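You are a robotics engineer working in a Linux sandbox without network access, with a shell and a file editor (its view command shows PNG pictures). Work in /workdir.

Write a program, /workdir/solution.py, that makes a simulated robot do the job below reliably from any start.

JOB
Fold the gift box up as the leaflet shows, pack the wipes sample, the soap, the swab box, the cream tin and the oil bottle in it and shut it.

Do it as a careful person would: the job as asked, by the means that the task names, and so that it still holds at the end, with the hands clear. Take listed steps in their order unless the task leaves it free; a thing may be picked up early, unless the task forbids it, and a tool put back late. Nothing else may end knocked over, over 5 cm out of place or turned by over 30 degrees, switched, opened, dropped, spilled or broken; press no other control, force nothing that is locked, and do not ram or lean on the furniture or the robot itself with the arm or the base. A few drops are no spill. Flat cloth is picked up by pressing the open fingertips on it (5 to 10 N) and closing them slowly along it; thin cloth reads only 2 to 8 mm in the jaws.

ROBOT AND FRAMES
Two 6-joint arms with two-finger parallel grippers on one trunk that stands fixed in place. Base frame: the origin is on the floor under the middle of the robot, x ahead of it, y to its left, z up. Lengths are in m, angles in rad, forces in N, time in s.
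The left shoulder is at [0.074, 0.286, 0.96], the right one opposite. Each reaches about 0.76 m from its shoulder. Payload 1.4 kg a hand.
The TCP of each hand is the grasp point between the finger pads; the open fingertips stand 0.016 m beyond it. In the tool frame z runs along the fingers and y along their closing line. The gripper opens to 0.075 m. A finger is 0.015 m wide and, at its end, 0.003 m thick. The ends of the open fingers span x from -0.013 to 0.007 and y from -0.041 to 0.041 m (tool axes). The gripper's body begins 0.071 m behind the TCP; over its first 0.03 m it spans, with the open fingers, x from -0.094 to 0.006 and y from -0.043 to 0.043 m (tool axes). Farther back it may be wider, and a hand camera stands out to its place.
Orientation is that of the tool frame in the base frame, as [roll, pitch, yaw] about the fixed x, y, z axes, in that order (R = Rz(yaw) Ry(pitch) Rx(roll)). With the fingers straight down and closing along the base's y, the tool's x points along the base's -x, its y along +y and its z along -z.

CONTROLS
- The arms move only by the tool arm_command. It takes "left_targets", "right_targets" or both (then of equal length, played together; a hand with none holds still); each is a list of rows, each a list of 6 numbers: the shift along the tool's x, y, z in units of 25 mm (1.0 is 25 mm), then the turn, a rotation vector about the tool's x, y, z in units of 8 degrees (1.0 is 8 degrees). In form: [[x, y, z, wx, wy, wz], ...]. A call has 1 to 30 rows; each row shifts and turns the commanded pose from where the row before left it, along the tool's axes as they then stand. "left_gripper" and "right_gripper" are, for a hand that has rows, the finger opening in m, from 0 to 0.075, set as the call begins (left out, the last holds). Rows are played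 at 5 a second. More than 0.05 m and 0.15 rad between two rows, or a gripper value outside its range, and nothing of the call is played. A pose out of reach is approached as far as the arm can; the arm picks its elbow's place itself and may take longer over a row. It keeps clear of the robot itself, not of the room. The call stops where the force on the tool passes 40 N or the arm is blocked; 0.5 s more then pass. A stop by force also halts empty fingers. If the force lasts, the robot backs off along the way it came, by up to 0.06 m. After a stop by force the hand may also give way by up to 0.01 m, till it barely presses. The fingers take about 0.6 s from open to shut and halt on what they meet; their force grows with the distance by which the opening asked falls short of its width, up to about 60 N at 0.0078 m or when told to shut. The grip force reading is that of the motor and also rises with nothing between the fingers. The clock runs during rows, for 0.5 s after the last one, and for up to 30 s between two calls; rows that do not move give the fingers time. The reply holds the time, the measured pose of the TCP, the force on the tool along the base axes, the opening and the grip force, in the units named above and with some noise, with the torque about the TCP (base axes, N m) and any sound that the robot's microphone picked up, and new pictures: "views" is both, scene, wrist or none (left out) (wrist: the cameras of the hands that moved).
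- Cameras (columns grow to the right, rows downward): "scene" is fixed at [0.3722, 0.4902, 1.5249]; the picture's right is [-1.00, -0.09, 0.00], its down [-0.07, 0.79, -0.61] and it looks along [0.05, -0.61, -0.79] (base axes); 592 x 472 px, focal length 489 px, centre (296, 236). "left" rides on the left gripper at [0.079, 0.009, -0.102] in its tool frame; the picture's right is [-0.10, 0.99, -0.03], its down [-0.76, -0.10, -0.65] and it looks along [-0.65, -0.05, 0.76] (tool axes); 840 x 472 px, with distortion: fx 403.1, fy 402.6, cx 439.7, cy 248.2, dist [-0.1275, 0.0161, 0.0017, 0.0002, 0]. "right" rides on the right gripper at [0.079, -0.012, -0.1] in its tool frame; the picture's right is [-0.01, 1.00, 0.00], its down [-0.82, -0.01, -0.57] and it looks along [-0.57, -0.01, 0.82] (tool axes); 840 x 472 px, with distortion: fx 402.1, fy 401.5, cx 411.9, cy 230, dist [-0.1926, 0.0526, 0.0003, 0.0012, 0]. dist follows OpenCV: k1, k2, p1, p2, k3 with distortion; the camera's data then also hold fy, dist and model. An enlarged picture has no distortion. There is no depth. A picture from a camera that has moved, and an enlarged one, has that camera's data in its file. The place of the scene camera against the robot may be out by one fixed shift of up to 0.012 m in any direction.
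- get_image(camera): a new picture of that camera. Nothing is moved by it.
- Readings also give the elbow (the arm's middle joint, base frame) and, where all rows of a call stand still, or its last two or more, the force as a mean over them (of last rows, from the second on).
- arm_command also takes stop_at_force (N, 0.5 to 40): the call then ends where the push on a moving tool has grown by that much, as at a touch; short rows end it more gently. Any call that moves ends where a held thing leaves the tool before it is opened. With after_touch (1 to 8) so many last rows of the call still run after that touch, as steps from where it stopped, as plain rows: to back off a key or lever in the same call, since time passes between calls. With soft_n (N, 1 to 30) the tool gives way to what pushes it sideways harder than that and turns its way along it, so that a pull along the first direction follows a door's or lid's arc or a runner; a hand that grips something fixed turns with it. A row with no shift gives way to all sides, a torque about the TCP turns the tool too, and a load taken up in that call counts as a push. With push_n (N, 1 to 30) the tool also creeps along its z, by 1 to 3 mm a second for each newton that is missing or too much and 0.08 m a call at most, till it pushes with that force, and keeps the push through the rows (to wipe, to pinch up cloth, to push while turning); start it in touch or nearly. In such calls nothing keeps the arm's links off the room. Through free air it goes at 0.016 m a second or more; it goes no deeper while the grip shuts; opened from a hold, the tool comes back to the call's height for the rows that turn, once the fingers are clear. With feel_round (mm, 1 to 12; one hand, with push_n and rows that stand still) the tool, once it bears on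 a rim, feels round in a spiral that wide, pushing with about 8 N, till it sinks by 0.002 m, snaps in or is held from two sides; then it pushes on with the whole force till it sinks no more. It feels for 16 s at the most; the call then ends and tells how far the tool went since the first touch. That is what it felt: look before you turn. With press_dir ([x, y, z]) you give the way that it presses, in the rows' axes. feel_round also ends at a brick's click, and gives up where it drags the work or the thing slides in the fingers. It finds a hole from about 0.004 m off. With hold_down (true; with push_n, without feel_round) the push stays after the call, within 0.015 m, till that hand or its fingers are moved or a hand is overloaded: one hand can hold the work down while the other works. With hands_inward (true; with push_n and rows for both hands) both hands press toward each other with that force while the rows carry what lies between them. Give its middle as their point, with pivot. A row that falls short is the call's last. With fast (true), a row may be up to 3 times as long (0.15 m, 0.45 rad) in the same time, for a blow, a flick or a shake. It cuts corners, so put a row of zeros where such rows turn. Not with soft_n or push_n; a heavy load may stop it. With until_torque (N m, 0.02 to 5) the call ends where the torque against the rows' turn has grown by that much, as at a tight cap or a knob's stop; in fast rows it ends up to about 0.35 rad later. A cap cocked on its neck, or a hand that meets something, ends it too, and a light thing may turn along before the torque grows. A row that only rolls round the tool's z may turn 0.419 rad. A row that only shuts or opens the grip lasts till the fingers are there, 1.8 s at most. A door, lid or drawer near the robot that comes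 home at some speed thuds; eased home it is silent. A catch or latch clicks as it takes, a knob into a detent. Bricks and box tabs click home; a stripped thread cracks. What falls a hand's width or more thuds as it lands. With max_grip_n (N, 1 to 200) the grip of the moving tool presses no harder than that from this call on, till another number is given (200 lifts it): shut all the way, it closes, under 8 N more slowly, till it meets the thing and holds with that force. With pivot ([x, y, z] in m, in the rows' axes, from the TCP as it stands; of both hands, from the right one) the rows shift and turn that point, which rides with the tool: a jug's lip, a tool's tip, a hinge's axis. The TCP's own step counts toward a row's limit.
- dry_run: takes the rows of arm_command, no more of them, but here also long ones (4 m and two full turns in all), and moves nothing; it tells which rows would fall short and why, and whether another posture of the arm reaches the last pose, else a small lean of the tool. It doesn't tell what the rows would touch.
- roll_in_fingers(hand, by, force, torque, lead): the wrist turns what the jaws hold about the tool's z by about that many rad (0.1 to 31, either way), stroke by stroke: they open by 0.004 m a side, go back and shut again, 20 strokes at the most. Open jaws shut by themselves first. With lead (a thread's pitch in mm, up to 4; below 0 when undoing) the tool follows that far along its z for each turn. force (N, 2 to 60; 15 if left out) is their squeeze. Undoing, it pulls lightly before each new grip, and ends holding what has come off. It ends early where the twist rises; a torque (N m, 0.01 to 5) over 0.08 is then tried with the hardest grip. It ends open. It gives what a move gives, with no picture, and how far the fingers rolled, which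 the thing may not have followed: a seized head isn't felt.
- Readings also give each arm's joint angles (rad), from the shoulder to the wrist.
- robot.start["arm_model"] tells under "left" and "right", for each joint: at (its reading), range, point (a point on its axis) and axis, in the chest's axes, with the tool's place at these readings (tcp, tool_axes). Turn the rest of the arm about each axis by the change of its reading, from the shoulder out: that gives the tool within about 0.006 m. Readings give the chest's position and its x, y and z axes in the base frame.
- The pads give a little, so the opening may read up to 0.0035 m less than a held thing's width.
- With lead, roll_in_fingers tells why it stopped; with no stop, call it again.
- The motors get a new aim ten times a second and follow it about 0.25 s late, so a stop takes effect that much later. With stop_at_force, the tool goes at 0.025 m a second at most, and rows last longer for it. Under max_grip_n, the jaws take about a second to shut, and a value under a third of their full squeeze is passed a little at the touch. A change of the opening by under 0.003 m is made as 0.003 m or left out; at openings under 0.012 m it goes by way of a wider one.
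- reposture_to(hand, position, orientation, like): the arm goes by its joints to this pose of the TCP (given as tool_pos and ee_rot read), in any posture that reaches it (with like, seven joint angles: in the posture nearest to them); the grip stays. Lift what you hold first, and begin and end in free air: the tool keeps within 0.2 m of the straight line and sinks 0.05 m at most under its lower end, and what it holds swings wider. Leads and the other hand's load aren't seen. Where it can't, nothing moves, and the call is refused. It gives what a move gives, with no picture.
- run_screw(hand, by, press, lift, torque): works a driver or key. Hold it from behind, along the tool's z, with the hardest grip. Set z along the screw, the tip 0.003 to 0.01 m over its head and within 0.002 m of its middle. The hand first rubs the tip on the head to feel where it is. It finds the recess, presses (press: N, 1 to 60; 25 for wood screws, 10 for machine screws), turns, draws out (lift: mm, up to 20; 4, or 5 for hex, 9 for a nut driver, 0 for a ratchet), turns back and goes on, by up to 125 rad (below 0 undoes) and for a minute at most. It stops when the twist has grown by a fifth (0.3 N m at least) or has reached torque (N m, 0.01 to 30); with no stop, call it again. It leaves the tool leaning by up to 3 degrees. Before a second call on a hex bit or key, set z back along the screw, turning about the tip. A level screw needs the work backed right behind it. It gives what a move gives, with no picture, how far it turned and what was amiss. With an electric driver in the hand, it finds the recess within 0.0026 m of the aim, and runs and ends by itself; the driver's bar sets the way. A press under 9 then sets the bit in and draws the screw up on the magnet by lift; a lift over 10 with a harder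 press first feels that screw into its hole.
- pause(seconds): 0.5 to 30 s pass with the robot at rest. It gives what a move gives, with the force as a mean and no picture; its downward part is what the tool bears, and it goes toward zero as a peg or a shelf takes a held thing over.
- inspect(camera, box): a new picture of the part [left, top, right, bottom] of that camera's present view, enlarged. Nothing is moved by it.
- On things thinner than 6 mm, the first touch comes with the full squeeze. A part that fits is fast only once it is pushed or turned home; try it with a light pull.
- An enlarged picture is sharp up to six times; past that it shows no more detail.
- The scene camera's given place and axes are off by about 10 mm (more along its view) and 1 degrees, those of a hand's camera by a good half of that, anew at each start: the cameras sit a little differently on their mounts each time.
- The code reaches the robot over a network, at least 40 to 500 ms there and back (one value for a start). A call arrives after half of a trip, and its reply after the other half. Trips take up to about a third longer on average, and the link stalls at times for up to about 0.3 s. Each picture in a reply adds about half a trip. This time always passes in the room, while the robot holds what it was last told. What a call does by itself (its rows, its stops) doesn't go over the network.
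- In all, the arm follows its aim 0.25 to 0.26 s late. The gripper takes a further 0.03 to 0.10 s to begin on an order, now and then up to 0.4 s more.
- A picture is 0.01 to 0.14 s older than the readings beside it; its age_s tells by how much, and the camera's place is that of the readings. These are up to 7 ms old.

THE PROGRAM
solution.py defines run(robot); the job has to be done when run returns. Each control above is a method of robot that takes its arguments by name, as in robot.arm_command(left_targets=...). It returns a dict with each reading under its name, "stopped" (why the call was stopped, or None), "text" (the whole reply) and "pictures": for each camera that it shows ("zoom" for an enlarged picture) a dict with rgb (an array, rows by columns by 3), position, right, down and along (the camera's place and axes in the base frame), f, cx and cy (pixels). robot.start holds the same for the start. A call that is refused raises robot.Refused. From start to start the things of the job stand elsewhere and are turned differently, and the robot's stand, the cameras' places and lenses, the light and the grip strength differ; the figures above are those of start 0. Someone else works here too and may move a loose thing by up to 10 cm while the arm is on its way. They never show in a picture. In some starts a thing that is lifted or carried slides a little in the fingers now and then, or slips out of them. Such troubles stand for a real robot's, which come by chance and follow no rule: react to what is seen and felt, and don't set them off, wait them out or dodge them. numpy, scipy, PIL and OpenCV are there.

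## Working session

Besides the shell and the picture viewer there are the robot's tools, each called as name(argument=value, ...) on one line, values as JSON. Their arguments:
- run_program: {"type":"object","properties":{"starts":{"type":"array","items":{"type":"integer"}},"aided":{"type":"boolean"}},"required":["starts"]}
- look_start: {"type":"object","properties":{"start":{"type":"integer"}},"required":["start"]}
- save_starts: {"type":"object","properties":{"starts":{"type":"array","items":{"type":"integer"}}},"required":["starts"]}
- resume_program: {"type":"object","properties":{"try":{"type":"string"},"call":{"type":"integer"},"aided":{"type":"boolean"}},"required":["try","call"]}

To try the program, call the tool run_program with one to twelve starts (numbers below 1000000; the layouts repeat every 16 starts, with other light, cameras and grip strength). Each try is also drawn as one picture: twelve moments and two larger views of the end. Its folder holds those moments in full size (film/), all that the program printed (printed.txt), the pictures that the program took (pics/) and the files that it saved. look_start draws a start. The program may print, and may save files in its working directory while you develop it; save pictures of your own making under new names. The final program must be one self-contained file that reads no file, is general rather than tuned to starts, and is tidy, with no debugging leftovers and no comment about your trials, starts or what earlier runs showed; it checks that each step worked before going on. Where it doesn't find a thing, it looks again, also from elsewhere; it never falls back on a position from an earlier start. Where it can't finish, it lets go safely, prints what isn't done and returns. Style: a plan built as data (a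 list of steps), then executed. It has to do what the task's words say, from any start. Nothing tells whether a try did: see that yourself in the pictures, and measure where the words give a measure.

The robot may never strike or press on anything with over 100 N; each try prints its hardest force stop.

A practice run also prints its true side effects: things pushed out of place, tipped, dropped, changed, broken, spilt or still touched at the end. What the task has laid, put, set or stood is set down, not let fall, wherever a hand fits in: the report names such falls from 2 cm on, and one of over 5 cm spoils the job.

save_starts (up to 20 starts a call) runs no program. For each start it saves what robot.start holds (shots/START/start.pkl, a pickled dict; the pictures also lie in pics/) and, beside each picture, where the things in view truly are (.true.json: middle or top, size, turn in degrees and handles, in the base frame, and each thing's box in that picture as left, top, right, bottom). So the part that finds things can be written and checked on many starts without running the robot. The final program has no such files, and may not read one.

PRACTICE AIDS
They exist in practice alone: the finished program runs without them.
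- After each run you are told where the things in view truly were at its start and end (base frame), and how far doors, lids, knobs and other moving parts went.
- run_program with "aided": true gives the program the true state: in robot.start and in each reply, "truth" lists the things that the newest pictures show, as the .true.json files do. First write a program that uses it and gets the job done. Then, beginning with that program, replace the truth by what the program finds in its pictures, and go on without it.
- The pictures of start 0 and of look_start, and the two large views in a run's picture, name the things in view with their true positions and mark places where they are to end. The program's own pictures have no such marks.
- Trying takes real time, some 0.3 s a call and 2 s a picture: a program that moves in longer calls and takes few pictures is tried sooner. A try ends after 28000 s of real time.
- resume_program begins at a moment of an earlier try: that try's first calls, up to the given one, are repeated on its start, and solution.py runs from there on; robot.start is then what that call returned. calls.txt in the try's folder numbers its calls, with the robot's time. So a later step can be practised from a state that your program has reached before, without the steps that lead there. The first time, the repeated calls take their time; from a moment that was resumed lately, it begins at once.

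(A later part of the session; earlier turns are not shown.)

```bash
cd /workdir && grep -n "wipes\|trouble" runs/084_start68/out.txt | cut -c1-220 | head -60; ls runs/084_start68; cat dev/harness.py
```

```text
131:  gift wipes sample [550,55,-81] true [550,58,102] 0 [0.735, 0.757]
138:T   trouble: a move ended early (stopped in row 16 (left hand): the held thing left the tool; the commanded pose is now the measured one)
143:  gift wipes sample [704,579,-27] true [700,579,-28] 180 [0.736, 0.758]
144:T   trouble: the wipes sample is not where it was
386:T   trouble: the wipes sample cannot be got at
388:S 854-860 wipes sample pack [331,265,-170]  FAILED
389:T   trouble: the wipes sample cannot be got at
391:S 860-866 wipes sample pack [331,268,-171]  FAILED
392:T   trouble: the wipes sample cannot be got at
394:S 866-872 wipes sample pack [333,268,-170]  FAILED
395:T   trouble: the wipes sample cannot be got at
397:S 872-878 wipes sample pack [334,266,-170]  FAILED
398:T   trouble: the wipes sample cannot be got at
400:S 878-884 wipes sample pack [332,266,-170]  FAILED
401:T   trouble: the wipes sample cannot be got at
403:S 884-890 wipes sample pack [332,269,-170]  FAILED
404:T   trouble: the wipes sample cannot be got at
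406:S 890-896 wipes sample pack [332,268,-170]  FAILED
407:T   trouble: the wipes sample cannot be got at
409:S 896-902 wipes sample pack [331,266,-171]  FAILED
411:S end ['wipes sample'] clock 1983.0 real 2267 cpu 249 MB 300
calls.txt
ck143.pkl
ck166.pkl
ck183.pkl
ck198.pkl
ck215.pkl
ck232.pkl
ck258.pkl
ck299.pkl
ck333.pkl
ck351.pkl
ck423.pkl
ck456.pkl
ck488.pkl
ck507.pkl
ck524.pkl
ck559.pkl
ck594.pkl
ck649.pkl
ck664.pkl
ck681.pkl
ck711.pkl
ck749.pkl
ck782.pkl
ck820.pkl
ck854.pkl
ck860.pkl
ck866.pkl
ck872.pkl
ck878.pkl
ck884.pkl
ck890.pkl
ck896.pkl
ck902.pkl
ck91.pkl
film
film.png
log.pkl
looks.pkl
out.txt
pics
printed.txt
solution.py
import sys,pickle,glob,time,os
sys.path.insert(0,'/workdir/dev')
import sol
from sol import *
np.set_printoptions(precision=1,suppress=True,linewidth=170)
TRUE={n:'gift box '+{'flap':'lid flap','left wing':'left lid wing','right wing':'right lid wing'}.get(n,n) for n in FLAT}
SH={n:''.join(w[0] for w in n.split()) if ' ' in n else n for n in FLAT}
def P(*a):
    with open('out.txt','a') as f: print(*a,file=f)
def load(run):
    out=[]
    with open(glob.glob(f"/workdir/runs/{run if '_' in run else run+'*'}/log.pkl")[0],'rb') as f:
        while True:
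            try: out.append(pickle.load(f))
            except EOFError: return out
def tr(d):
    s=' '.join(f"{SH[k]}={d[v]['now']:.0f}" for k,v in TRUE.items() if v in d and abs(d[v]['now'])>1.5); b=d.get('gift box')
    return (f"box {np.round(np.array(b['centre'])*1000).astype(int)} {b['yaw']:.0f} "+(f"tilt {b['tilt']} " if b['tilt'] else '') if b else '')+s
class Tap:
    def __init__(s,robot,n=0):
        s.r=robot; s.start=robot.start; s.Refused=robot.Refused; s.n=n; s.truth={}; s.note('start',{},robot.start)
    def note(s,name,kw,r):
        if 'heard' in r: P('  heard',r['heard'])
        for t in r.get('truth') or []: s.truth[t['name']]=dict(t,_n=s.n)
        with open('log.pkl','ab') as f: pickle.dump(dict(n=s.n,name=name,kw=kw,r=dict(r,pictures={k:dict(p,rgb=cv2.imencode('.jpg',np.uint8(p['rgb']))[1]) for k,p in (r.get('pictures') or {}).items()})),f)
    def __getattr__(s,name):
        if name.startswith('__'): raise AttributeError(name)
        def f(**kw):
            r=getattr(s.r,name)(**kw); s.n+=1; s.note(name,kw,r); return r
        return f
def save(w,tag='',quiet=False):
    t=w.driver.robot; w.driver.robot=None; w.driver.reply=dict(w.driver.reply)
    pickle.dump((w.__dict__,t.truth),open(f'ck{t.n}.pkl','wb')); w.driver.robot=t
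    if not quiet: P('ck',t.n,tag,'t',w.driver.reply['clock'])
def ck(run,n=None,cls=None):
    f=sorted(glob.glob(f"/workdir/runs/{run if '_' in run else run+'*'}/ck{n or '*'}.pkl"),key=os.path.getmtime)[0]
    w=object.__new__(cls or Worker); w.__dict__,w.truth0=pickle.load(open(f,'rb')); return w
def restore(robot,run,n,cls=None):
    w=ck(run,n,cls); w.driver.robot=Tap(robot,n); w.driver.robot.truth={**w.truth0,**({} if hasattr(type(robot),'mock') else w.driver.robot.truth)}; return w

def true_place(T):
    b=T['gift box']; c=np.array(b['centre'])*1000; yaw=b['yaw']
    v=[]
    for k in ('front wall','back wall','left side','right side'):
        t=T.get(TRUE[k])
        if t and t.get('_n')==b.get('_n'):
            d=np.array(t['pivot'])*1000-c; h=PANELS[k].hinge; v.append((wrap(atan2(d[1],d[0])-atan2(h[1],h[0])-yaw),norm(np.array(h))**2))
    if v: yaw+=np.clip(sum(a*b for a,b in v)/(sum(b for a,b in v)+80**2),-.5,.5)
    return at(c[0],c[1],0)@rz(yaw)

def _get(v): return dict(v.__dict__,rgb=cv2.imencode('.png',v.rgb,[cv2.IMWRITE_PNG_COMPRESSION,1])[1])
def _set(v,d): v.__dict__.update(d); v.other_arm=np.r_[[v.other_arm[2]]*6,v.other_arm] if d.get('other_arm') is not None and len(v.other_arm)==19 else d.get('other_arm'); v.rgb=v.rgb if v.rgb.ndim==3 else cv2.imdecode(v.rgb,1)
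View.__getstate__,View.__setstate__=_get,_set
def short(A,B={}): return ' '.join(f'{SH[k]}={v:.0f}' for k,v in A.items() if abs(v-B.get(k,0))>2.5)
def I(v): return str(np.round(v).astype(int).tolist()).replace(' ','')
class Dev(Planner):
    """aided: the box comes from the truth. lines: S step, T trouble, rest indented"""
    aided=True; shots=(); i=0
    def true_state(s):
        T=s.driver.robot.truth
        if not hasattr(s,'fix'): s.fix=at(*s.place[:2])@rz(s.place[2])@inv(true_place(T))
        return place_of(s.fix@true_place(T)),{k:T[v]['now'] if v in T else 0 for k,v in TRUE.items()}
    def zoom(s,pts=None):
        v=s.scene0; u=v.project(carry(s.box,box_points(s.angles) if pts is None else pts)); lo,hi=u.min(0)-14,u.max(0)+14
        with suppress(s.driver.robot.Refused): s.driver.robot.inspect(camera='scene',box=[int(max(0,lo[0])),int(max(0,lo[1])),int(min(v.rgb.shape[1],hi[0])),int(min(v.rgb.shape[0],hi[1]))])
    def survey(s):
        s.scene0=View(s.driver.robot.start['pictures']['scene']); super().survey()
        P('S survey',I(s.place),round(s.table,1),len(s.sightings),len(s.gifts))
        if s.driver.robot.truth: s.true_state()
        save(s); s.views=s.sightings=[]
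    def track(s,views):
        T=s.driver.robot.truth; rec=dict(n=s.driver.robot.n,views=views,table=s.table,place=s.place,angles=dict(s.angles),expected=dict(s.expected),gifts=dict(s.gifts))
        out=A,ag,sure=super().track(views); rec['found']=s.place,A; e=''
        if T:
            p,B=rec['true']=s.true_state(); rec['stale']=[n for n in FLAT if T.get(TRUE[n],{}).get('_n',-1)<rec['n']-2]; rec['tilt']=T['gift box']['tilt']
            e=f"err {I(wrap(s.place-p))} {short({k:A[k]-B[k] for k in A if abs(A[k]-B[k])>4})}"
        P('  look',rec['n'],len(views),f'{ag:.2f}','' if sure else 'UNSURE',e)
        with open('looks.pkl','ab') as f: pickle.dump(rec,f)
        return out
    def confirm_box(s,hand):
        p=s.place; super().confirm_box(hand); P('  hover',np.round(s.place-p,1))
    def confirm(s,name,hand):
        try: super().confirm(name,hand)
        finally:
            t=s.driver.robot.truth.get(name)
            if t: P('  gift',name,I(s.gifts.get(name,[0])),'true',I(place_of(s.fix@at(*np.array(t['centre'][:2])*1000)@rz(t['yaw']))),t['tilt'],t['foot_top_z'])
    def say(s,hand,tag='',key=None):
        d=s.driver; r=d.reply; H=inv(s.box)@s.arms[hand].true_pose(d.read(hand)); F=-s.box[:3,:3].T@r.get(hand+'_mean force',r[hand+'_ft_force'])
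        e=f"d{I(H[:3,3]-key.pose[:3,3])} {norm(to_vector(inv(H)@key.pose)[3:]):.0f}deg"; T=d.robot.truth; ch=[]
        if T:
            now={k:T[v]['now'] for k,v in TRUE.items() if v in T}; last=getattr(s,'_last',{}); b=T['gift box']; now['box']=(*np.round(np.array(b['centre'])*1000).astype(int).tolist(),int(b['yaw']),b['tilt'])
            ch=[k for k in now if k not in last or np.abs(np.subtract(now[k],last[k])).max()>1.1]; s._last={**last,**{k:now[k] for k in ch}}
        P(' ',d.robot.n,tag,hand[0],e,'F'+I(F),f"o{d.opening(hand):.1f} g{r[hand+'_grip_force']:.0f}",*[f"{SH[k]}={now[k]:.0f}" if k!='box' else I(now[k]) for k in ch if last])
    def do(s,m,frame):
        s.i+=1
        if m.unless and m.unless(s): return
        try: super().do(m,frame)
        finally:
            for p in (m,m.together):
                if p and not m.arrive: s.say(p.hand,s.i,p.keys[-1].placed(inv(s.box)@frame))
        if s.i in s.shots: s.zoom()
    def make_way(s,moves,frame):
        s.i=-1; k=moves[1 if len(moves)>1 and moves[1].hand==moves[0].hand else 0].keys[-1]
        P('  way',moves[0].hand,I(k.pose[:3,3]),'z',I(k.pose[:3,2]*10),'y',I(k.pose[:3,1]*10),'q',I(s.arms[moves[0].hand].joints(frame@k.pose))); super().make_way(moves,frame)
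    def slide_for(s,*a):
        t=time.time(); m,way=super().slide_for(*a); P('M slide',m[0].hand,I(s.place),'->',I(place_of(way[-1])),f'{time.time()-t:.0f}s'); return m,way
    def put_aside(s,name,k,**kw):
        a=s.gifts[name]; super().put_aside(name,k,**kw); P('M aside',name,I(a),I(s.gifts[name]))
    def attempt(s,step):
        A=dict(s.angles); n=s.driver.robot.n; super().attempt(step); save(s,quiet=True)
        P(f"S {n}-{s.driver.robot.n} {SH.get(step.part,step.part)} {step.what.split()[0]} {I(s.place)} {short(s.angles,A)}{'' if step.done(s) else ' FAILED'}")
def _print(*a):
    if a[0].startswith('  '): P('T',*a)
sol.print=_print
def resume(robot,run,n,cls=Dev):
    w=restore(robot,run,n,cls); w._last={}; w.missed={}; w.views=w.sightings=[]; return w
def plan_of(w):
    if not hasattr(w,'sides'): w.sides=order_of_sides(w)
    return make_plan(*w.sides)
def go(w,first=0,last=None):
    t=time.time(); plan=plan_of(w)[first:last]
    try: execute(w,plan)
    except Lost as e: P('T lost',e)
    w.park(); P('S end',[p.part for p in plan[:1]],'clock',w.driver.reply['clock'],'real',round(time.time()-t),'cpu',round(time.process_time()),'MB',__import__('resource').getrusage(0).ru_maxrss//1000)
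SP=(0,180)
def resume_any(robot,cks):
    """cks: {run: n}; picks the one whose box is where robot.start shows it"""
    r=robot.start; T={t['name']:t for t in r['truth']}
    def off(run):
        U=ck(run,cks[run],Dev).truth0
        return norm(np.subtract(U['gift box']['centre'],T['gift box']['centre']))
    run=min(cks,key=off); w=resume(robot,run,cks[run]); w.cramped=False; w.__dict__.setdefault('trims',{h:np.zeros(3) for h in HANDS}); return w
```

```bash
cd /workdir && sed -n 125,165p runs/084_start68/out.txt | cut -c1-200; grep -n "^M\|^S" runs/084_start68/out.txt | cut -c1-160 | head -50; cat src/i_steps.py
```

```text
  326 4 l d[0,0,1] 0deg F[0,-1,-1] o1.9 g52 rbe=97
  327 5 l d[-2,-2,-3] 0deg F[0,0,1] o22.1 g0 rbe=94
  look 333 2 0.89  err [0,0,0] 
S 299-333 rbe turn [359,203,51] rbe=95
M slide left [359,203,51] -> [339,183,11] 5s
  way left [-28,0,52] z [-5,0,8] y [-8,0,-5] q [-18,56,-26,44,-28,59]
  gift wipes sample [550,55,-81] true [550,58,102] 0 [0.735, 0.757]
  way left [0,0,9] z [-5,0,8] y [-8,0,-5] q [-21,64,-30,39,-27,55]
  339 0 l d[0,2,3] 0deg F[2,-3,0] o74.5 g0
  340 1 l d[0,1,0] 0deg F[0,-1,0] o52.0 g11
  341 2 l d[0,3,-8] 1deg F[0,0,1] o52.0 g10
  way left [0,0,9] z [-5,0,8] y [-8,0,-5] q [22,68,-37,27,10,-13]
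  heard thud
T   trouble: a move ended early (stopped in row 16 (left hand): the held thing left the tool; the commanded pose is now the measured one)
  look 351 2 0.84  err [2,-2,0] 
S 333-351 rfe turn [360,202,51]  FAILED
M slide left [360,202,51] -> [340,222,1] 5s
  way left [-28,0,52] z [-5,0,8] y [-8,0,-5] q [-18,57,-27,44,-28,58]
  gift wipes sample [704,579,-27] true [700,579,-28] 180 [0.736, 0.758]
T   trouble: the wipes sample is not where it was
  look 423 2 0.83  err [1,1,0] 
S 351-423 rfe turn [359,204,50]  FAILED
M slide left [359,204,50] -> [339,204,10] 12s
  way left [128,0,28] z [0,3,9] y [0,9,-3] q [2,32,23,21,-12,40]
  hover [ 1.8 -0.6  0.3]
  429 1 l d[-1,1,1] 0deg F[0,-1,0] o30.1 g0
  430 2 l d[1,2,-2] 0deg F[-1,1,0] o2.2 g46 rs=90 [363,204,737,52,0]
  431 3 l d[2,0,-1] 1deg F[-1,1,0] o2.2 g27 [345,204,737,13,0]
  432 4 l d[-1,1,-4] 1deg F[0,1,0] o30.3 g0 rs=79
  look 438 2 0.86  err [0,-1,0] 
  way left [118,-105,27] z [2,0,10] y [-2,-10,0] q [-16,58,-24,65,-4,-108]
  hover [-1.2 -0.7 -0.2]
  443 1 l d[1,-1,4] 0deg F[-1,0,-1] o26.2 g0
  444 2 l d[1,0,2] 0deg F[-1,1,0] o2.1 g51 rs=81
  448 3 l d[0,2,1] 1deg F[0,0,-1] o2.1 g51 rfe=157 [347,206,737,11,0]
  449 4 l d[-1,1,2] 0deg F[0,-1,0] o2.1 g51 rfe=97
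  450 5 l d[-2,-1,-3] 1deg F[1,-1,0] o22.1 g0 rs=79 rfe=94
  look 456 2 0.91  err [1,0,0] 
S 423-456 rfe turn [345,204,11] rfe=96
M slide left [345,204,11] -> [425,184,11] 5s
  way left [128,0,28] z [0,3,9] y [0,9,-3] q [-7,41,5,37,-18,71]
1:S survey [334,262,75] 735.7 18 5
3:M slide left [334,262,75] -> [354,222,75] 9s
13:M aside swab box [342,47,-45] [500,539,116]
23:M aside soap [457,42,-105] [414,537,24]
38:S 91-143 rs bend [339,242,77] rfe=14
48:S 143-166 rs lever [337,242,76] rs=27
57:S 166-183 rs stand [340,239,77] rs=65
65:S 183-198 ls bend [337,238,77] lfe=14
74:S 198-215 ls lever [334,240,77] ls=27
83:S 215-232 ls stand [337,242,77] ls=64
93:S 232-258 left side's crease press [335,247,78] ls=78 lfe=11
94:M slide left [335,247,78] -> [355,227,78] 6s
111:S 258-299 right side's crease press [355,226,78] rs=79 rfe=9
112:M slide left [355,226,78] -> [355,206,48] 5s
128:S 299-333 rbe turn [359,203,51] rbe=95
129:M slide left [359,203,51] -> [339,183,11] 5s
140:S 333-351 rfe turn [360,202,51]  FAILED
141:M slide left [360,202,51] -> [340,222,1] 5s
146:S 351-423 rfe turn [359,204,50]  FAILED
147:M slide left [359,204,50] -> [339,204,10] 12s
163:S 423-456 rfe turn [345,204,11] rfe=96
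164:M slide left [345,204,11] -> [425,184,11] 5s
180:S 456-488 lbe turn [426,180,9] lbe=93
189:S 488-507 lfe turn [413,184,14] lfe=94
198:S 507-524 fw start [415,186,15] fw=24
208:M aside cream tin [499,-55,0] [253,-39,-39]
217:S 524-559 fw push [414,185,15] fw=48
218:M slide left [414,185,15] -> [374,205,-5] 3s
234:S 559-594 fw bend [375,209,-3] wt=48
235:M slide left [375,209,-3] -> [335,169,7] 3s
271:S 594-649 fw tuck [332,169,7] fw=89 wt=93 iw=86 ls=90 lfe=89 rs=90 rfe=89
280:S 649-664 flap start [320,193,-4] bw=19
289:S 664-681 flap fold [324,191,-3] flap=63
290:M slide left [324,191,-3] -> [324,191,-33] 3s
306:S 681-711 lw start [325,182,-34] lw=58
307:M slide left [325,182,-34] -> [345,182,-14] 4s
329:S 711-749 lw crease [350,181,-14] lw=94
330:M slide left [350,181,-14] -> [290,121,-44] 2s
346:S 749-782 rw start [289,118,-42] fw=91 flap=65 lw=96 rw=60
347:M slide right [289,118,-42] -> [329,118,-62] 2s
369:S 782-820 rw crease [330,124,-62] flap=59 rw=95
370:M slide left [330,124,-62] -> [330,264,-172] 4s
385:S 820-854 bw push [333,269,-170] bw=41 flap=62
388:S 854-860 wipes sample pack [331,265,-170]  FAILED
391:S 860-866 wipes sample pack [331,268,-171]  FAILED
394:S 866-872 wipes sample pack [333,268,-170]  FAILED
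397:S 872-878 wipes sample pack [334,266,-170]  FAILED
400:S 878-884 wipes sample pack [332,266,-170]  FAILED
403:S 884-890 wipes sample pack [332,269,-170]  FAILED
406:S 890-896 wipes sample pack [332,268,-170]  FAILED
# ---------------------------------------------------------------- the plan

@dataclass
class Fold:
    """A step that folds. It `leaves` panels at about these angles, and has worked once they have those it `needs`."""
    part: str
    what: str
    ways: callable
    leaves: dict
    needs: dict

    def done(self, job):
        return all(max(map(job.angles.get, np.atleast_1d(names))) >= angle for names, angle in self.needs.items())

    def do(self, job):
        job.work_on_box(job.prepare(self.ways), self.leaves)


@dataclass
class Pack:
    part: str
    what: str = 'pack it'

    def done(self, job):
        return job.in_box(self.part)

    def do(self, job):
        job.pack(self.part)


TILTS, WIDE_TILTS, VEERS = (0, -15, 15), (0, -15, 15, -30, 30), (0, -30, 30)


def ways(knack, *choices, **terms):
    """Gives, for the panels' angles, the ways to do a knack with each mix of the choices."""
    return lambda angles: Ways(variants(partial(knack, angles), *choices), **terms)


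def floor_holds(y, heading, lean):
    stances = variants(leaning, (heading - 40, heading, heading + 40), [lean], ALL_SPINS)
    return variants(hold_down, HANDS, [(0, y, 2 * HALF_BOARD)], stances)


def side_steps(side):
    wall, ears = side + ' side', (side + ' front ear', side + ' back ear')

    def levers(angles):
        return ways(lever_side, [max(ears, key=angles.get)], HANDS, SPINS, (0, -12, 12, -24, 24), moved=wall)(angles)

    return [
        Fold(wall, 'bend an ear up', ways(nip_ear, ears, HANDS, SPINS, moved=wall, rests=ears), dict.fromkeys(ears, 10), {ears: 11}),
        Fold(wall, 'lever it up by that ear', levers, {wall: 30}, {wall: 18}),
        Fold(wall, 'stand it up', ways(partial(clamp_over, goal=112, moment=220, press=3, wait=8),
                                       [wall], HANDS, SPINS, (15, 35), WIDE_TILTS, moved=wall), {wall: 62}, {wall: 52})]


def crease_step(wall):
    return Fold(wall + "'s crease", 'press it home', ways(partial(clamp_over, goal=133, moment=220, press=3, wait=22),
                                                          [wall], HANDS, SPINS, (0, 15, 35), WIDE_TILTS, moved=wall), {wall: 80}, {wall: 73})


def ear_step(ear):
    return Fold(ear, 'turn it in', ways(twist_ear, [ear], HANDS, SPINS, moved=ear), {ear: 93}, {ear: 82})


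def front_steps():
    wall, top, inner, ears = 'front wall', 'wall top', 'inner wall', ('left front ear', 'right front ear')
    holds = floor_holds(24, 90, 38)
    locked = dict.fromkeys((wall, top, inner, 'left side', 'right side', *ears), 89)
    return [
        Fold(wall, 'start its fold', ways(tip_box, ears, HANDS, SPINS, [48], rests=(wall, top, inner), lifts='floor'), {wall: 24}, {wall: 14}),
        Fold(wall, 'push it up', ways(partial(push_up, goal=91, reach=78, moment=250, wait=20),
                                      [wall], HANDS, ALL_SPINS, VEERS, holds=holds, moved=wall, lifts=wall), {wall: 50}, {wall: 38}),
        Fold(wall, 'bend its top over', ways(partial(clamp_over, goal=136, moment=370, press=14, wait=16, depth=2, squeeze=36, exactly=True),
                                             [top], HANDS, SPINS, [38], TILTS, moved=wall, lifts=wall), {wall: 44, top: 53}, {top: 41}),
        Fold(wall, 'tuck the inner wall in', ways(tuck_front, HANDS, SPINS, (90, 270), TILTS, holds=holds, moved=wall, lifts=wall),
             locked, {wall: 80, top: 60, inner: 65})]


def lid_step(part):
    return Fold(part, 'start the fold of the back wall, which lifts the lid off the table',
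                ways(tip_box, ('left back ear', 'right back ear'), HANDS, SPINS, [45], rests=('lid',), lifts='floor'),
                {'back wall': 18}, {'back wall': 10})


def wing_steps(wing):
    return [
        lid_step(wing),
        Fold(wing, 'start its fold', ways(partial(clamp_over, goal=108, moment=220, press=1, wait=3, depth=5, exactly=True),
                                          [wing], HANDS, SPINS, [40], WIDE_TILTS, moved='back wall'), {wing: 58}, {wing: 40}),
        Fold(wing, 'crease it', ways(partial(sweep_over, goal=165, wait=18),
                                     [wing], HANDS, SPINS, TILTS, moved='back wall', rests=('lid',), lifts='floor'), {wing: 98}, {wing: 88})]


def closings(angles):
    holds = variants(partial(tuck_flap, angles), HANDS, WIDE_TILTS)
    return ways(shut_lid, HANDS, SPINS, TILTS, holds=holds, moved='back wall', lifts='floor', turns='whhwhhbhbb')(angles)


def order_of_sides(job):
    """The handier side comes first, unless the other one points away from the robot: a flat blank cannot be turned."""
    left, right = (job.drag_needed(side_steps(side)[0].ways(FLAT)) for side in HANDS)
    return HANDS if left + 700 * cos(job.place[2]) ** 3 < right else HANDS[::-1]


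def make_plan(far, near):
    """The steps in the leaflet's order. Those for one part follow each other, and each makes the earlier ones needless."""
    back = 'back wall'
    return [
        *side_steps(far), *side_steps(near),
        *(crease_step(side + ' side') for side in (near, far)),
        *(ear_step(f'{side} {end} ear') for side in (far, near) for end in ('back', 'front')),
        *front_steps(),
        lid_step('flap'),
        Fold('flap', 'fold it in', ways(partial(clamp_over, goal=128, moment=340, press=3.5, wait=5),
                                        ['flap'], HANDS, SPINS, [35], TILTS, moved=back), {'flap': 63}, {'flap': 52}),
        *wing_steps(near + ' wing'), *wing_steps(far + ' wing'),
        Fold(back, 'push it up', ways(partial(push_up, goal=98, reach=135, moment=330, wait=15),
                                      [back], HANDS, ALL_SPINS, VEERS, holds=floor_holds(-10, -90, 30), moved=back, lifts=back), {back: 47}, {back: 36}),
        *map(Pack, GIFTS),
        Fold('lid', 'shut it with the wings and the flap inside', closings, {back: 88, 'lid': 95, 'flap': 86},
             {back: 82, 'lid': 85, 'flap': 45, 'left wing': 65, 'right wing': 65})]


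def pending(job, steps):
    """The step of one part that is next, or None once the last has worked."""
    return next(iter(steps[max((i + 1 for i, step in enumerate(steps) if step.done(job)), default=0):]), None)


def execute(job, plan):
    """Works through the plan, looking after each step whether it has worked, and strikes out the parts that are done."""
    while plan:
        steps = list(takewhile(lambda step: step.part == plan[0].part, plan))
        for _ in range(5 + 3 * len(steps)):
            step = pending(job, steps)
            if step:
                print(f'{step.part}: {step.what}')
                job.attempt(step)
        if pending(job, steps):
            raise Lost('the step does not work')
        del plan[:len(steps)]


def run(robot):
    job, plan = Planner(robot), make_plan(*HANDS)
    try:
        job.persist(job.survey)
        plan = make_plan(*order_of_sides(job))
        execute(job, plan)
        print('The box is folded, packed and shut.')
    except Lost as reason:
        print(f'Giving up, as {reason}. Not done: {", ".join(dict.fromkeys(step.part for step in plan))}.')
    with suppress(Lost):
        job.persist(job.park)
```

```bash
cd /workdir && sed -n '/^def take/,$p' src/f_ops.py; cat src/eg_gifts.py; cat src/b_arm.py
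```

```text
def take(gift, hand, spin, tilt, step):
    grasp, width = grasp_of(gift, spin, tilt, step), gift.size[1]
    return [
        *reach_in(hand, grasp, width + 22),
        Move(hand, at(), [Key(grasp)] * 5, opening=0, squeeze=8, holds=(width - 8, width + 5)),
        Move(hand, at(), [Key(at(z=65) @ grasp)], holds=(width - 8, width + 5))]


def put(gift, hand, spin, tilt, step=0, frame=at()):
    grasp, width = grasp_of(gift, spin, tilt, step), gift.size[1]
    return [
        Move(hand, frame, [Key(at(z=65) @ grasp)], holds=(width - 8, width + 5), arrive=True),
        Move(hand, frame, [Key(at(z=z) @ grasp) for z in (30, 18, 9, 4, 1)] + [Key(grasp, down(1.5))], holds=(width - 8, width + 5)),
        Move(hand, frame, [Key(grasp)] * 3 + [Key(at(z=70) @ grasp)], opening=width + 6)]
# ---------------------------------------------------------------- the gifts

@dataclass
class Gift:
    """`slot` is its x, y and yaw in the box, `brim` the height of its outline, `tint` its colour or None for white."""
    size: tuple
    brim: float
    slot: tuple
    tint: tuple
    hue_leeway: float
    outline: np.ndarray = None

    def __post_init__(self):
        if self.outline is None:
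            self.outline = mirrored([(1, -1), (1, 1)]) * self.size[:2] / 2

    @property
    def points(self):
        return np.array([(x, y, z) for z in (0, self.size[2]) for x, y in self.outline])

    @property
    def round(self):
        return self.size[0] == self.size[1]

    def gap(self, points):
        """How far these points, given in its own frame, are from it."""
        return norm(np.maximum(np.abs(points) - np.multiply(self.size, [.5, .5, 1]), 0))


GIFTS = {
    'wipes sample': Gift((72, 52, 22), 14, (-77, 3, 90), (-.05, .39), .1),
    'soap': Gift((60, 40, 20), 19, (-11, -23, 0), (.055, .38), .1),
    'swab box': Gift((70, 34, 18), 17, (-4, 30, 0), (-.2, -.15), .15),
    'cream tin': Gift((48, 48, 18), 18, (72, 27, 90), None, 0, rz(np.arange(0, 360, 20))[:, :2, 0] * 22),
    'oil bottle': Gift((76, 34, 18), 14, (66, -25, 0), (.28, .35), .15, mirrored([(17, -38), (17, 22), (8, 24), (8, 38)])[::-1, ::-1]),
}


def gift_votes(gift, seen, cell):
    """For the tints on a grid: up to 1 where they look like the gift, down to -1 where they do not."""
    tint, light = np.nan_to_num(seen[..., :2]), np.nan_to_num(seen[..., 2], nan=9)
    surroundings = cv2.morphologyEx(light, cv2.MORPH_OPEN, np.ones((int(30 / cell) * 2 + 1,) * 2))
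    votes = white = np.clip(np.minimum((.11 - norm(tint)) / .04, (light - surroundings - .14) / .08), -1, 1)
    if gift.tint:
        along, across = np.moveaxis(tint @ rz(atan2(*gift.tint[::-1]))[:2, :2], -1, 0)
        votes = np.clip(np.minimum((along / norm(gift.tint) - .5) / .2, 1.1) - (across / gift.hue_leeway) ** 2, -1, 1)
        votes = np.where(cv2.dilate(np.uint8(votes > .5), disc(16 / cell)), np.maximum(votes, white), votes)
    votes = cv2.morphologyEx(np.where(light < 9, votes, -1), cv2.MORPH_CLOSE, disc(5 / cell))
    return np.where(light < 9, votes, np.nan)


def spot_gift(gift, images, table, grid, yaws, hidden, taken):
    """The place on the grid where the (view, tints) best show the gift, and how well they do."""
    points, cell = np.dstack([grid, np.full(grid.shape[:2], table + 12)]), grid[1, 0, 0] - grid[0, 0, 0]
    votes, edges, weights = 0, 0, .03
    for view, image in images:
        foot, top = (from_above(view, image, table + z, grid) for z in (4, gift.brim))
        vote = np.min([gift_votes(gift, seen, cell) for seen in ([foot, top] if gift.tint else [top])], 0)
        shown = ~np.isnan(vote)
        shown[shown] = ~hidden(view, points[shown])
        distance = norm(points - view.pose[:3, 3])
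        weight = shown * ((view.pose[2, 3] - table) / distance) ** 3 * np.minimum(view.focal[0] / distance, 1.5)
        votes, edges, weights = votes + np.nan_to_num(vote) * weight, edges + edges_of(top, .045) * weight, weights + weight
    free = ~taken[cells_of(grid)]
    return best_match(np.where(free, votes / weights, -1), free * edges / weights, grid, gift.outline, [0] if gift.round else yaws, 8)


def grid_round(place, reach, cell):
    steps = np.arange(-reach, reach + 1, cell)
    return place[:2] + np.stack(np.meshgrid(steps, steps, indexing='ij'), -1)
# ---------------------------------------------------------------- arms
# The hand's frame has its origin between the fingertips, z up the fingers, x along their closing
# line and y toward the camera.

TOOL_TO_HAND = at(z=16) @ rx(180) @ rz(-90)
WRIST_TO_HAND = at(166.3, 0, -44) @ ry(90) @ TOOL_TO_HAND
LINKS = [(at(), 2), (at(20), 1), (at(z=264), 1), (at(245, 0, 60), 1), (at(74), 2), (at(), 0)]
SHOULDER = {'left': at(60, 300, 960), 'right': at(60, -300, 960)}
JOINT_RANGE = np.array([[-148, -88, -68, -88, -88, -118], [148, 118, 85, 88, 88, 118]])
JOINT_STIFFNESS = np.radians([70e3, 70e3, 65e3, 12e3, 10.5e3, 10e3])
HAND_BALLS = np.array([[-36, -3, 7], [36, -3, 7], [-44, -6, 60], [44, -6, 60], [-22, -61, 80], [22, -61, 80],
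                       [0, 0, 6], [0, -20, 41], [0, -44, 81], [0, -44, 116], [0, -44, 156], [0, 87, 127], [0, 40, 124]])
WRIST_BALLS = np.array([[74, 0, 0], [100, 0, -45], [70, 0, 50], [45, 0, 5]])
BALL_RADII = np.array([14, 14, 24, 24, 52, 52] + [14, 27, 50, 47, 35, 21, 15] + [40, 30, 48, 54] + [55, 49, 44, 44] + [45, 45, 45, 55])
OF_HAND, OF_FOREARM, OF_UPPER_ARM, BUT_FINGERS = slice(0, 16), slice(15, 21), slice(21, 25), slice(6, 25)
TRUNK = np.array([156, 440, 852])


def arm_frames(hand, joints):
    """The frame after each joint, then that of the hand."""
    frames = [SHOULDER[hand]]
    for i, (link, axis) in enumerate(LINKS):
        frames.append(frames[-1] @ link @ turn(axis, joints[..., i]))
    return frames[1:] + [frames[-1] @ WRIST_TO_HAND]


def hand_pose(hand, joints):
    return arm_frames(hand, joints)[-1]


def joints_for(hand, pose):
    """Inverse kinematics. For a pose out of reach the elbow is given past its stretched angle."""
    wrist = inv(SHOULDER[hand]) @ pose @ inv(WRIST_TO_HAND)
    swing = atan2(wrist[..., 1, 3], wrist[..., 0, 3])
    wrist = rz(-swing) @ wrist
    pitch = wrap(atan2(-wrist[..., 2, 0], wrist[..., 0, 0]) - 90) + 90
    yaw = np.degrees(np.arcsin(np.clip(wrist[..., 1, 0], -1, 1)))
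    roll = atan2(-wrist[..., 1, 2], wrist[..., 1, 1])
    out, up = wrist[..., 0, 3] - 20 - 74 * cos(pitch), wrist[..., 2, 3] + 74 * sin(pitch)
    forearm = np.hypot(245, 60)
    stretch = (out ** 2 + up ** 2 - 264 ** 2 - forearm ** 2) / (2 * 264 * forearm)
    bend = np.degrees(np.arccos(np.clip(stretch, -1, 1))) - 100 * np.maximum(stretch - 1, 0)
    shoulder = atan2(out, up) - atan2(forearm * sin(bend), 264 + forearm * cos(bend))
    elbow = bend - atan2(245, 60)
    return np.stack([swing, shoulder, elbow, pitch - shoulder - elbow, yaw, roll], -1)


def joint_room(joints):
    """Degrees left to the nearest joint stop, or to a nearly stretched elbow."""
    to_stop = np.minimum(joints - JOINT_RANGE[0], JOINT_RANGE[1] - joints).min(-1)
    return np.minimum(to_stop, (joints[..., 2] + 62) / 2)


def strained(hand, joints, force, moment):
    """The aims at which the soft joints, standing at these angles, exert this load at the fingertips."""
    frames = arm_frames(hand, joints)
    torques = [(frame[..., :3, axis] * (moment + np.cross(frames[-1][..., :3, 3] - frame[..., :3, 3], force))).sum(-1)
               for frame, (_, axis) in zip(frames, LINKS)]
    return joints + np.stack(torques, -1) / JOINT_STIFFNESS


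def arm_balls(hand, joints):
    """Middles of the balls that enclose the hand, the forearm and the upper arm."""
    frames = arm_frames(hand, joints)
    forearm = carry(frames[2], [[245 * share, 0, 60 * min(1, 4 * share)] for share in (1, .75, .5, .25)])
    upper_arm = carry(frames[1], [[0, 0, z] for z in (264, 176, 88, 0)])
    return np.concatenate([carry(frames[-1], HAND_BALLS), carry(frames[3], WRIST_BALLS), forearm, upper_arm], -2)


def arms_apart(balls, others, own=BUT_FINGERS, theirs=BUT_FINGERS):
    gaps = norm(balls[..., own, None, :] - others[..., None, theirs, :]) - BALL_RADII[own, None] - BALL_RADII[theirs]
    return gaps.min((-1, -2))


def trunk_room(balls):
    """The least gap between the hand and the trunk, the mast behind the shoulders or its own arm."""
    hand = balls[..., OF_HAND, :]
    beyond = np.stack([hand[..., 0], np.abs(hand[..., 1]), hand[..., 2]], -1) - TRUNK
    to_trunk = norm(np.maximum(beyond, 0)) + np.minimum(beyond.max(-1), 0)
    gaps = np.minimum(to_trunk, hand[..., 0] - 10) - BALL_RADII[OF_HAND]
    return np.minimum(gaps.min(-1), arms_apart(balls, balls, OF_HAND, OF_UPPER_ARM))


class Arm:
    """Tells how an arm truly stands for a reading, and what to command for a true pose."""

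    ERROR_SPREAD = np.array([1, 1, 1, 3, 3, 1] + [6, 6, 6, .4, .4, .4] + [5, 5, 5, .7, .7, .7])

    def __init__(self, hand):
        self.hand = hand
        self.errors = np.zeros(18)

    def mount(self):
        return SHOULDER[self.hand] @ from_vector(self.errors[6:12]) @ inv(SHOULDER[self.hand])

    def true_pose(self, read):
        return self.mount() @ hand_pose(self.hand, joints_for(self.hand, read) + self.errors[:6])

    def true_camera(self, read, camera):
        return self.true_pose(read) @ inv(read) @ camera @ from_vector(self.errors[12:])

    def joints(self, pose):
        return joints_for(self.hand, inv(self.mount()) @ pose) - self.errors[:6]

    def command(self, pose, force, moment):
        """The pose to command so that the soft arm comes to this pose, exerting this load."""
        joints = strained(self.hand, self.joints(pose), force, moment)
        return hand_pose(self.hand, np.clip(joints, *(JOINT_RANGE * .995)))


def read_pose(reply, hand):
    tool = at(*np.multiply(reply[hand + '_tool_pos'], 1000))
    tool[:3, :3] = Rotation.from_euler('xyz', reply[hand + '_ee_rot']).as_matrix()
    return tool @ TOOL_TO_HAND


def grip_of(hand, opening, squeeze=200):
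    return {} if opening is None else {hand + '_gripper': min(opening, 75) / 1000, 'max_grip_n': squeeze}


class Driver:
    """Sends paths to the robot and keeps track of what it was last told."""

    def __init__(self, robot):
        self.robot = robot
        self.reply = robot.start
        self.commanded = {hand: self.read(hand) for hand in HANDS}
        self.clicks = 0

    def read(self, hand):
        return read_pose(self.reply, hand)

    def opening(self, hand):
        return self.reply[hand + '_opening'] * 1000

    def joints(self, hand):
        return joints_for(hand, self.commanded[hand])

    def rows_through(self, hand, poses, stride=40, swing=8):
        """The path through the poses, cut into rows of at most that shift and turn."""
        rows, last = [], self.commanded[hand]
        for pose in poses:
            step = to_vector(inv(last) @ pose)
            count = int(max(norm(step[:3]) / stride, norm(step[3:]) / swing)) + 1
            rows += [blend(last, pose, (i + 1) / count) for i in range(count)]
            last = pose
        return rows

    def send(self, paths, grip):
        """Plays the rows in one call, and tells why it was stopped, if it was."""
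        targets = {}
        for hand, rows in paths.items():
            tools = np.array([self.commanded[hand], *rows]) @ inv(TOOL_TO_HAND)
            targets[hand + '_targets'] = (to_vector(inv(tools[:-1]) @ tools[1:]) / [25, 25, 25, 8, 8, 8]).tolist()
        try:
            self.reply = self.robot.arm_command(**targets, **grip)
        except self.robot.Refused as refusal:
            raise Mishap(f'a move was refused ({refusal})') from None
        self.clicks += str(self.reply.get('heard')).count('click')
        self.commanded.update({hand: rows[-1] for hand, rows in paths.items()})
        if any('out of reach' in key for key in self.reply):
            self.stay(paths)
            raise OutOfReach('a pose is out of reach')
        return self.reply['stopped'] or 'an arm has gone slack' * any(map(self.slack, HANDS))

    def play(self, paths, wait=0, loosely=False, snaps=False, **grip):
        """Plays the rows of one hand or of both, and waits at the last."""
        count = max(map(len, paths.values()))
        paths = {hand: [rows[i * len(rows) // count] for i in range(count)] + rows[-1:] * round(5 * wait) for hand, rows in paths.items()}
        stop = self.send({hand: rows[:30] for hand, rows in paths.items()}, grip)
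        if stop:
            left = {hand: [self.commanded[hand]] for hand in HANDS}
            self.stay(HANDS)
            slip = re.search(r'row (\d+).*left the tool', stop)
            if not (snaps or slip and loosely):
                raise Mishap(f'a move ended early ({stop})')
            left.update({hand: [self.commanded[hand]] if snaps else rows[max(int(slip[1]), 1) - 1:] for hand, rows in paths.items()})
            self.play({hand: self.rows_through(hand, rows, 20) for hand, rows in left.items()}, loosely=True, **grip)
        elif count + round(5 * wait) > 30:
            self.play({hand: rows[30:] for hand, rows in paths.items()}, 0, loosely, snaps)

    def stay(self, hands):
        self.commanded.update({hand: self.read(hand) for hand in hands})
        for hand in hands:
            self.anchor(hand)

    def anchor(self, hand):
        """Sends the commanded pose in full: rows are only steps from it, and any stop shifts it by an untold amount."""
        tool = self.commanded[hand] @ inv(TOOL_TO_HAND)
        with suppress(self.robot.Refused):
            self.reply = {**self.reply, **self.robot.reposture_to(
                hand=hand, position=(tool[:3, 3] / 1000).tolist(), like=self.reply[hand + '_joint angles'],
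                orientation=Rotation.from_matrix(tool[:3, :3]).as_euler('xyz').tolist())}

    def slack(self, hand):
        """Whether the hand is farther from its commanded pose than its load explains, as after a stop between calls."""
        return norm((self.commanded[hand] - self.read(hand))[:3, 3]) > 50 + 9 * norm(np.array(self.reply[hand + '_ft_force']))
```

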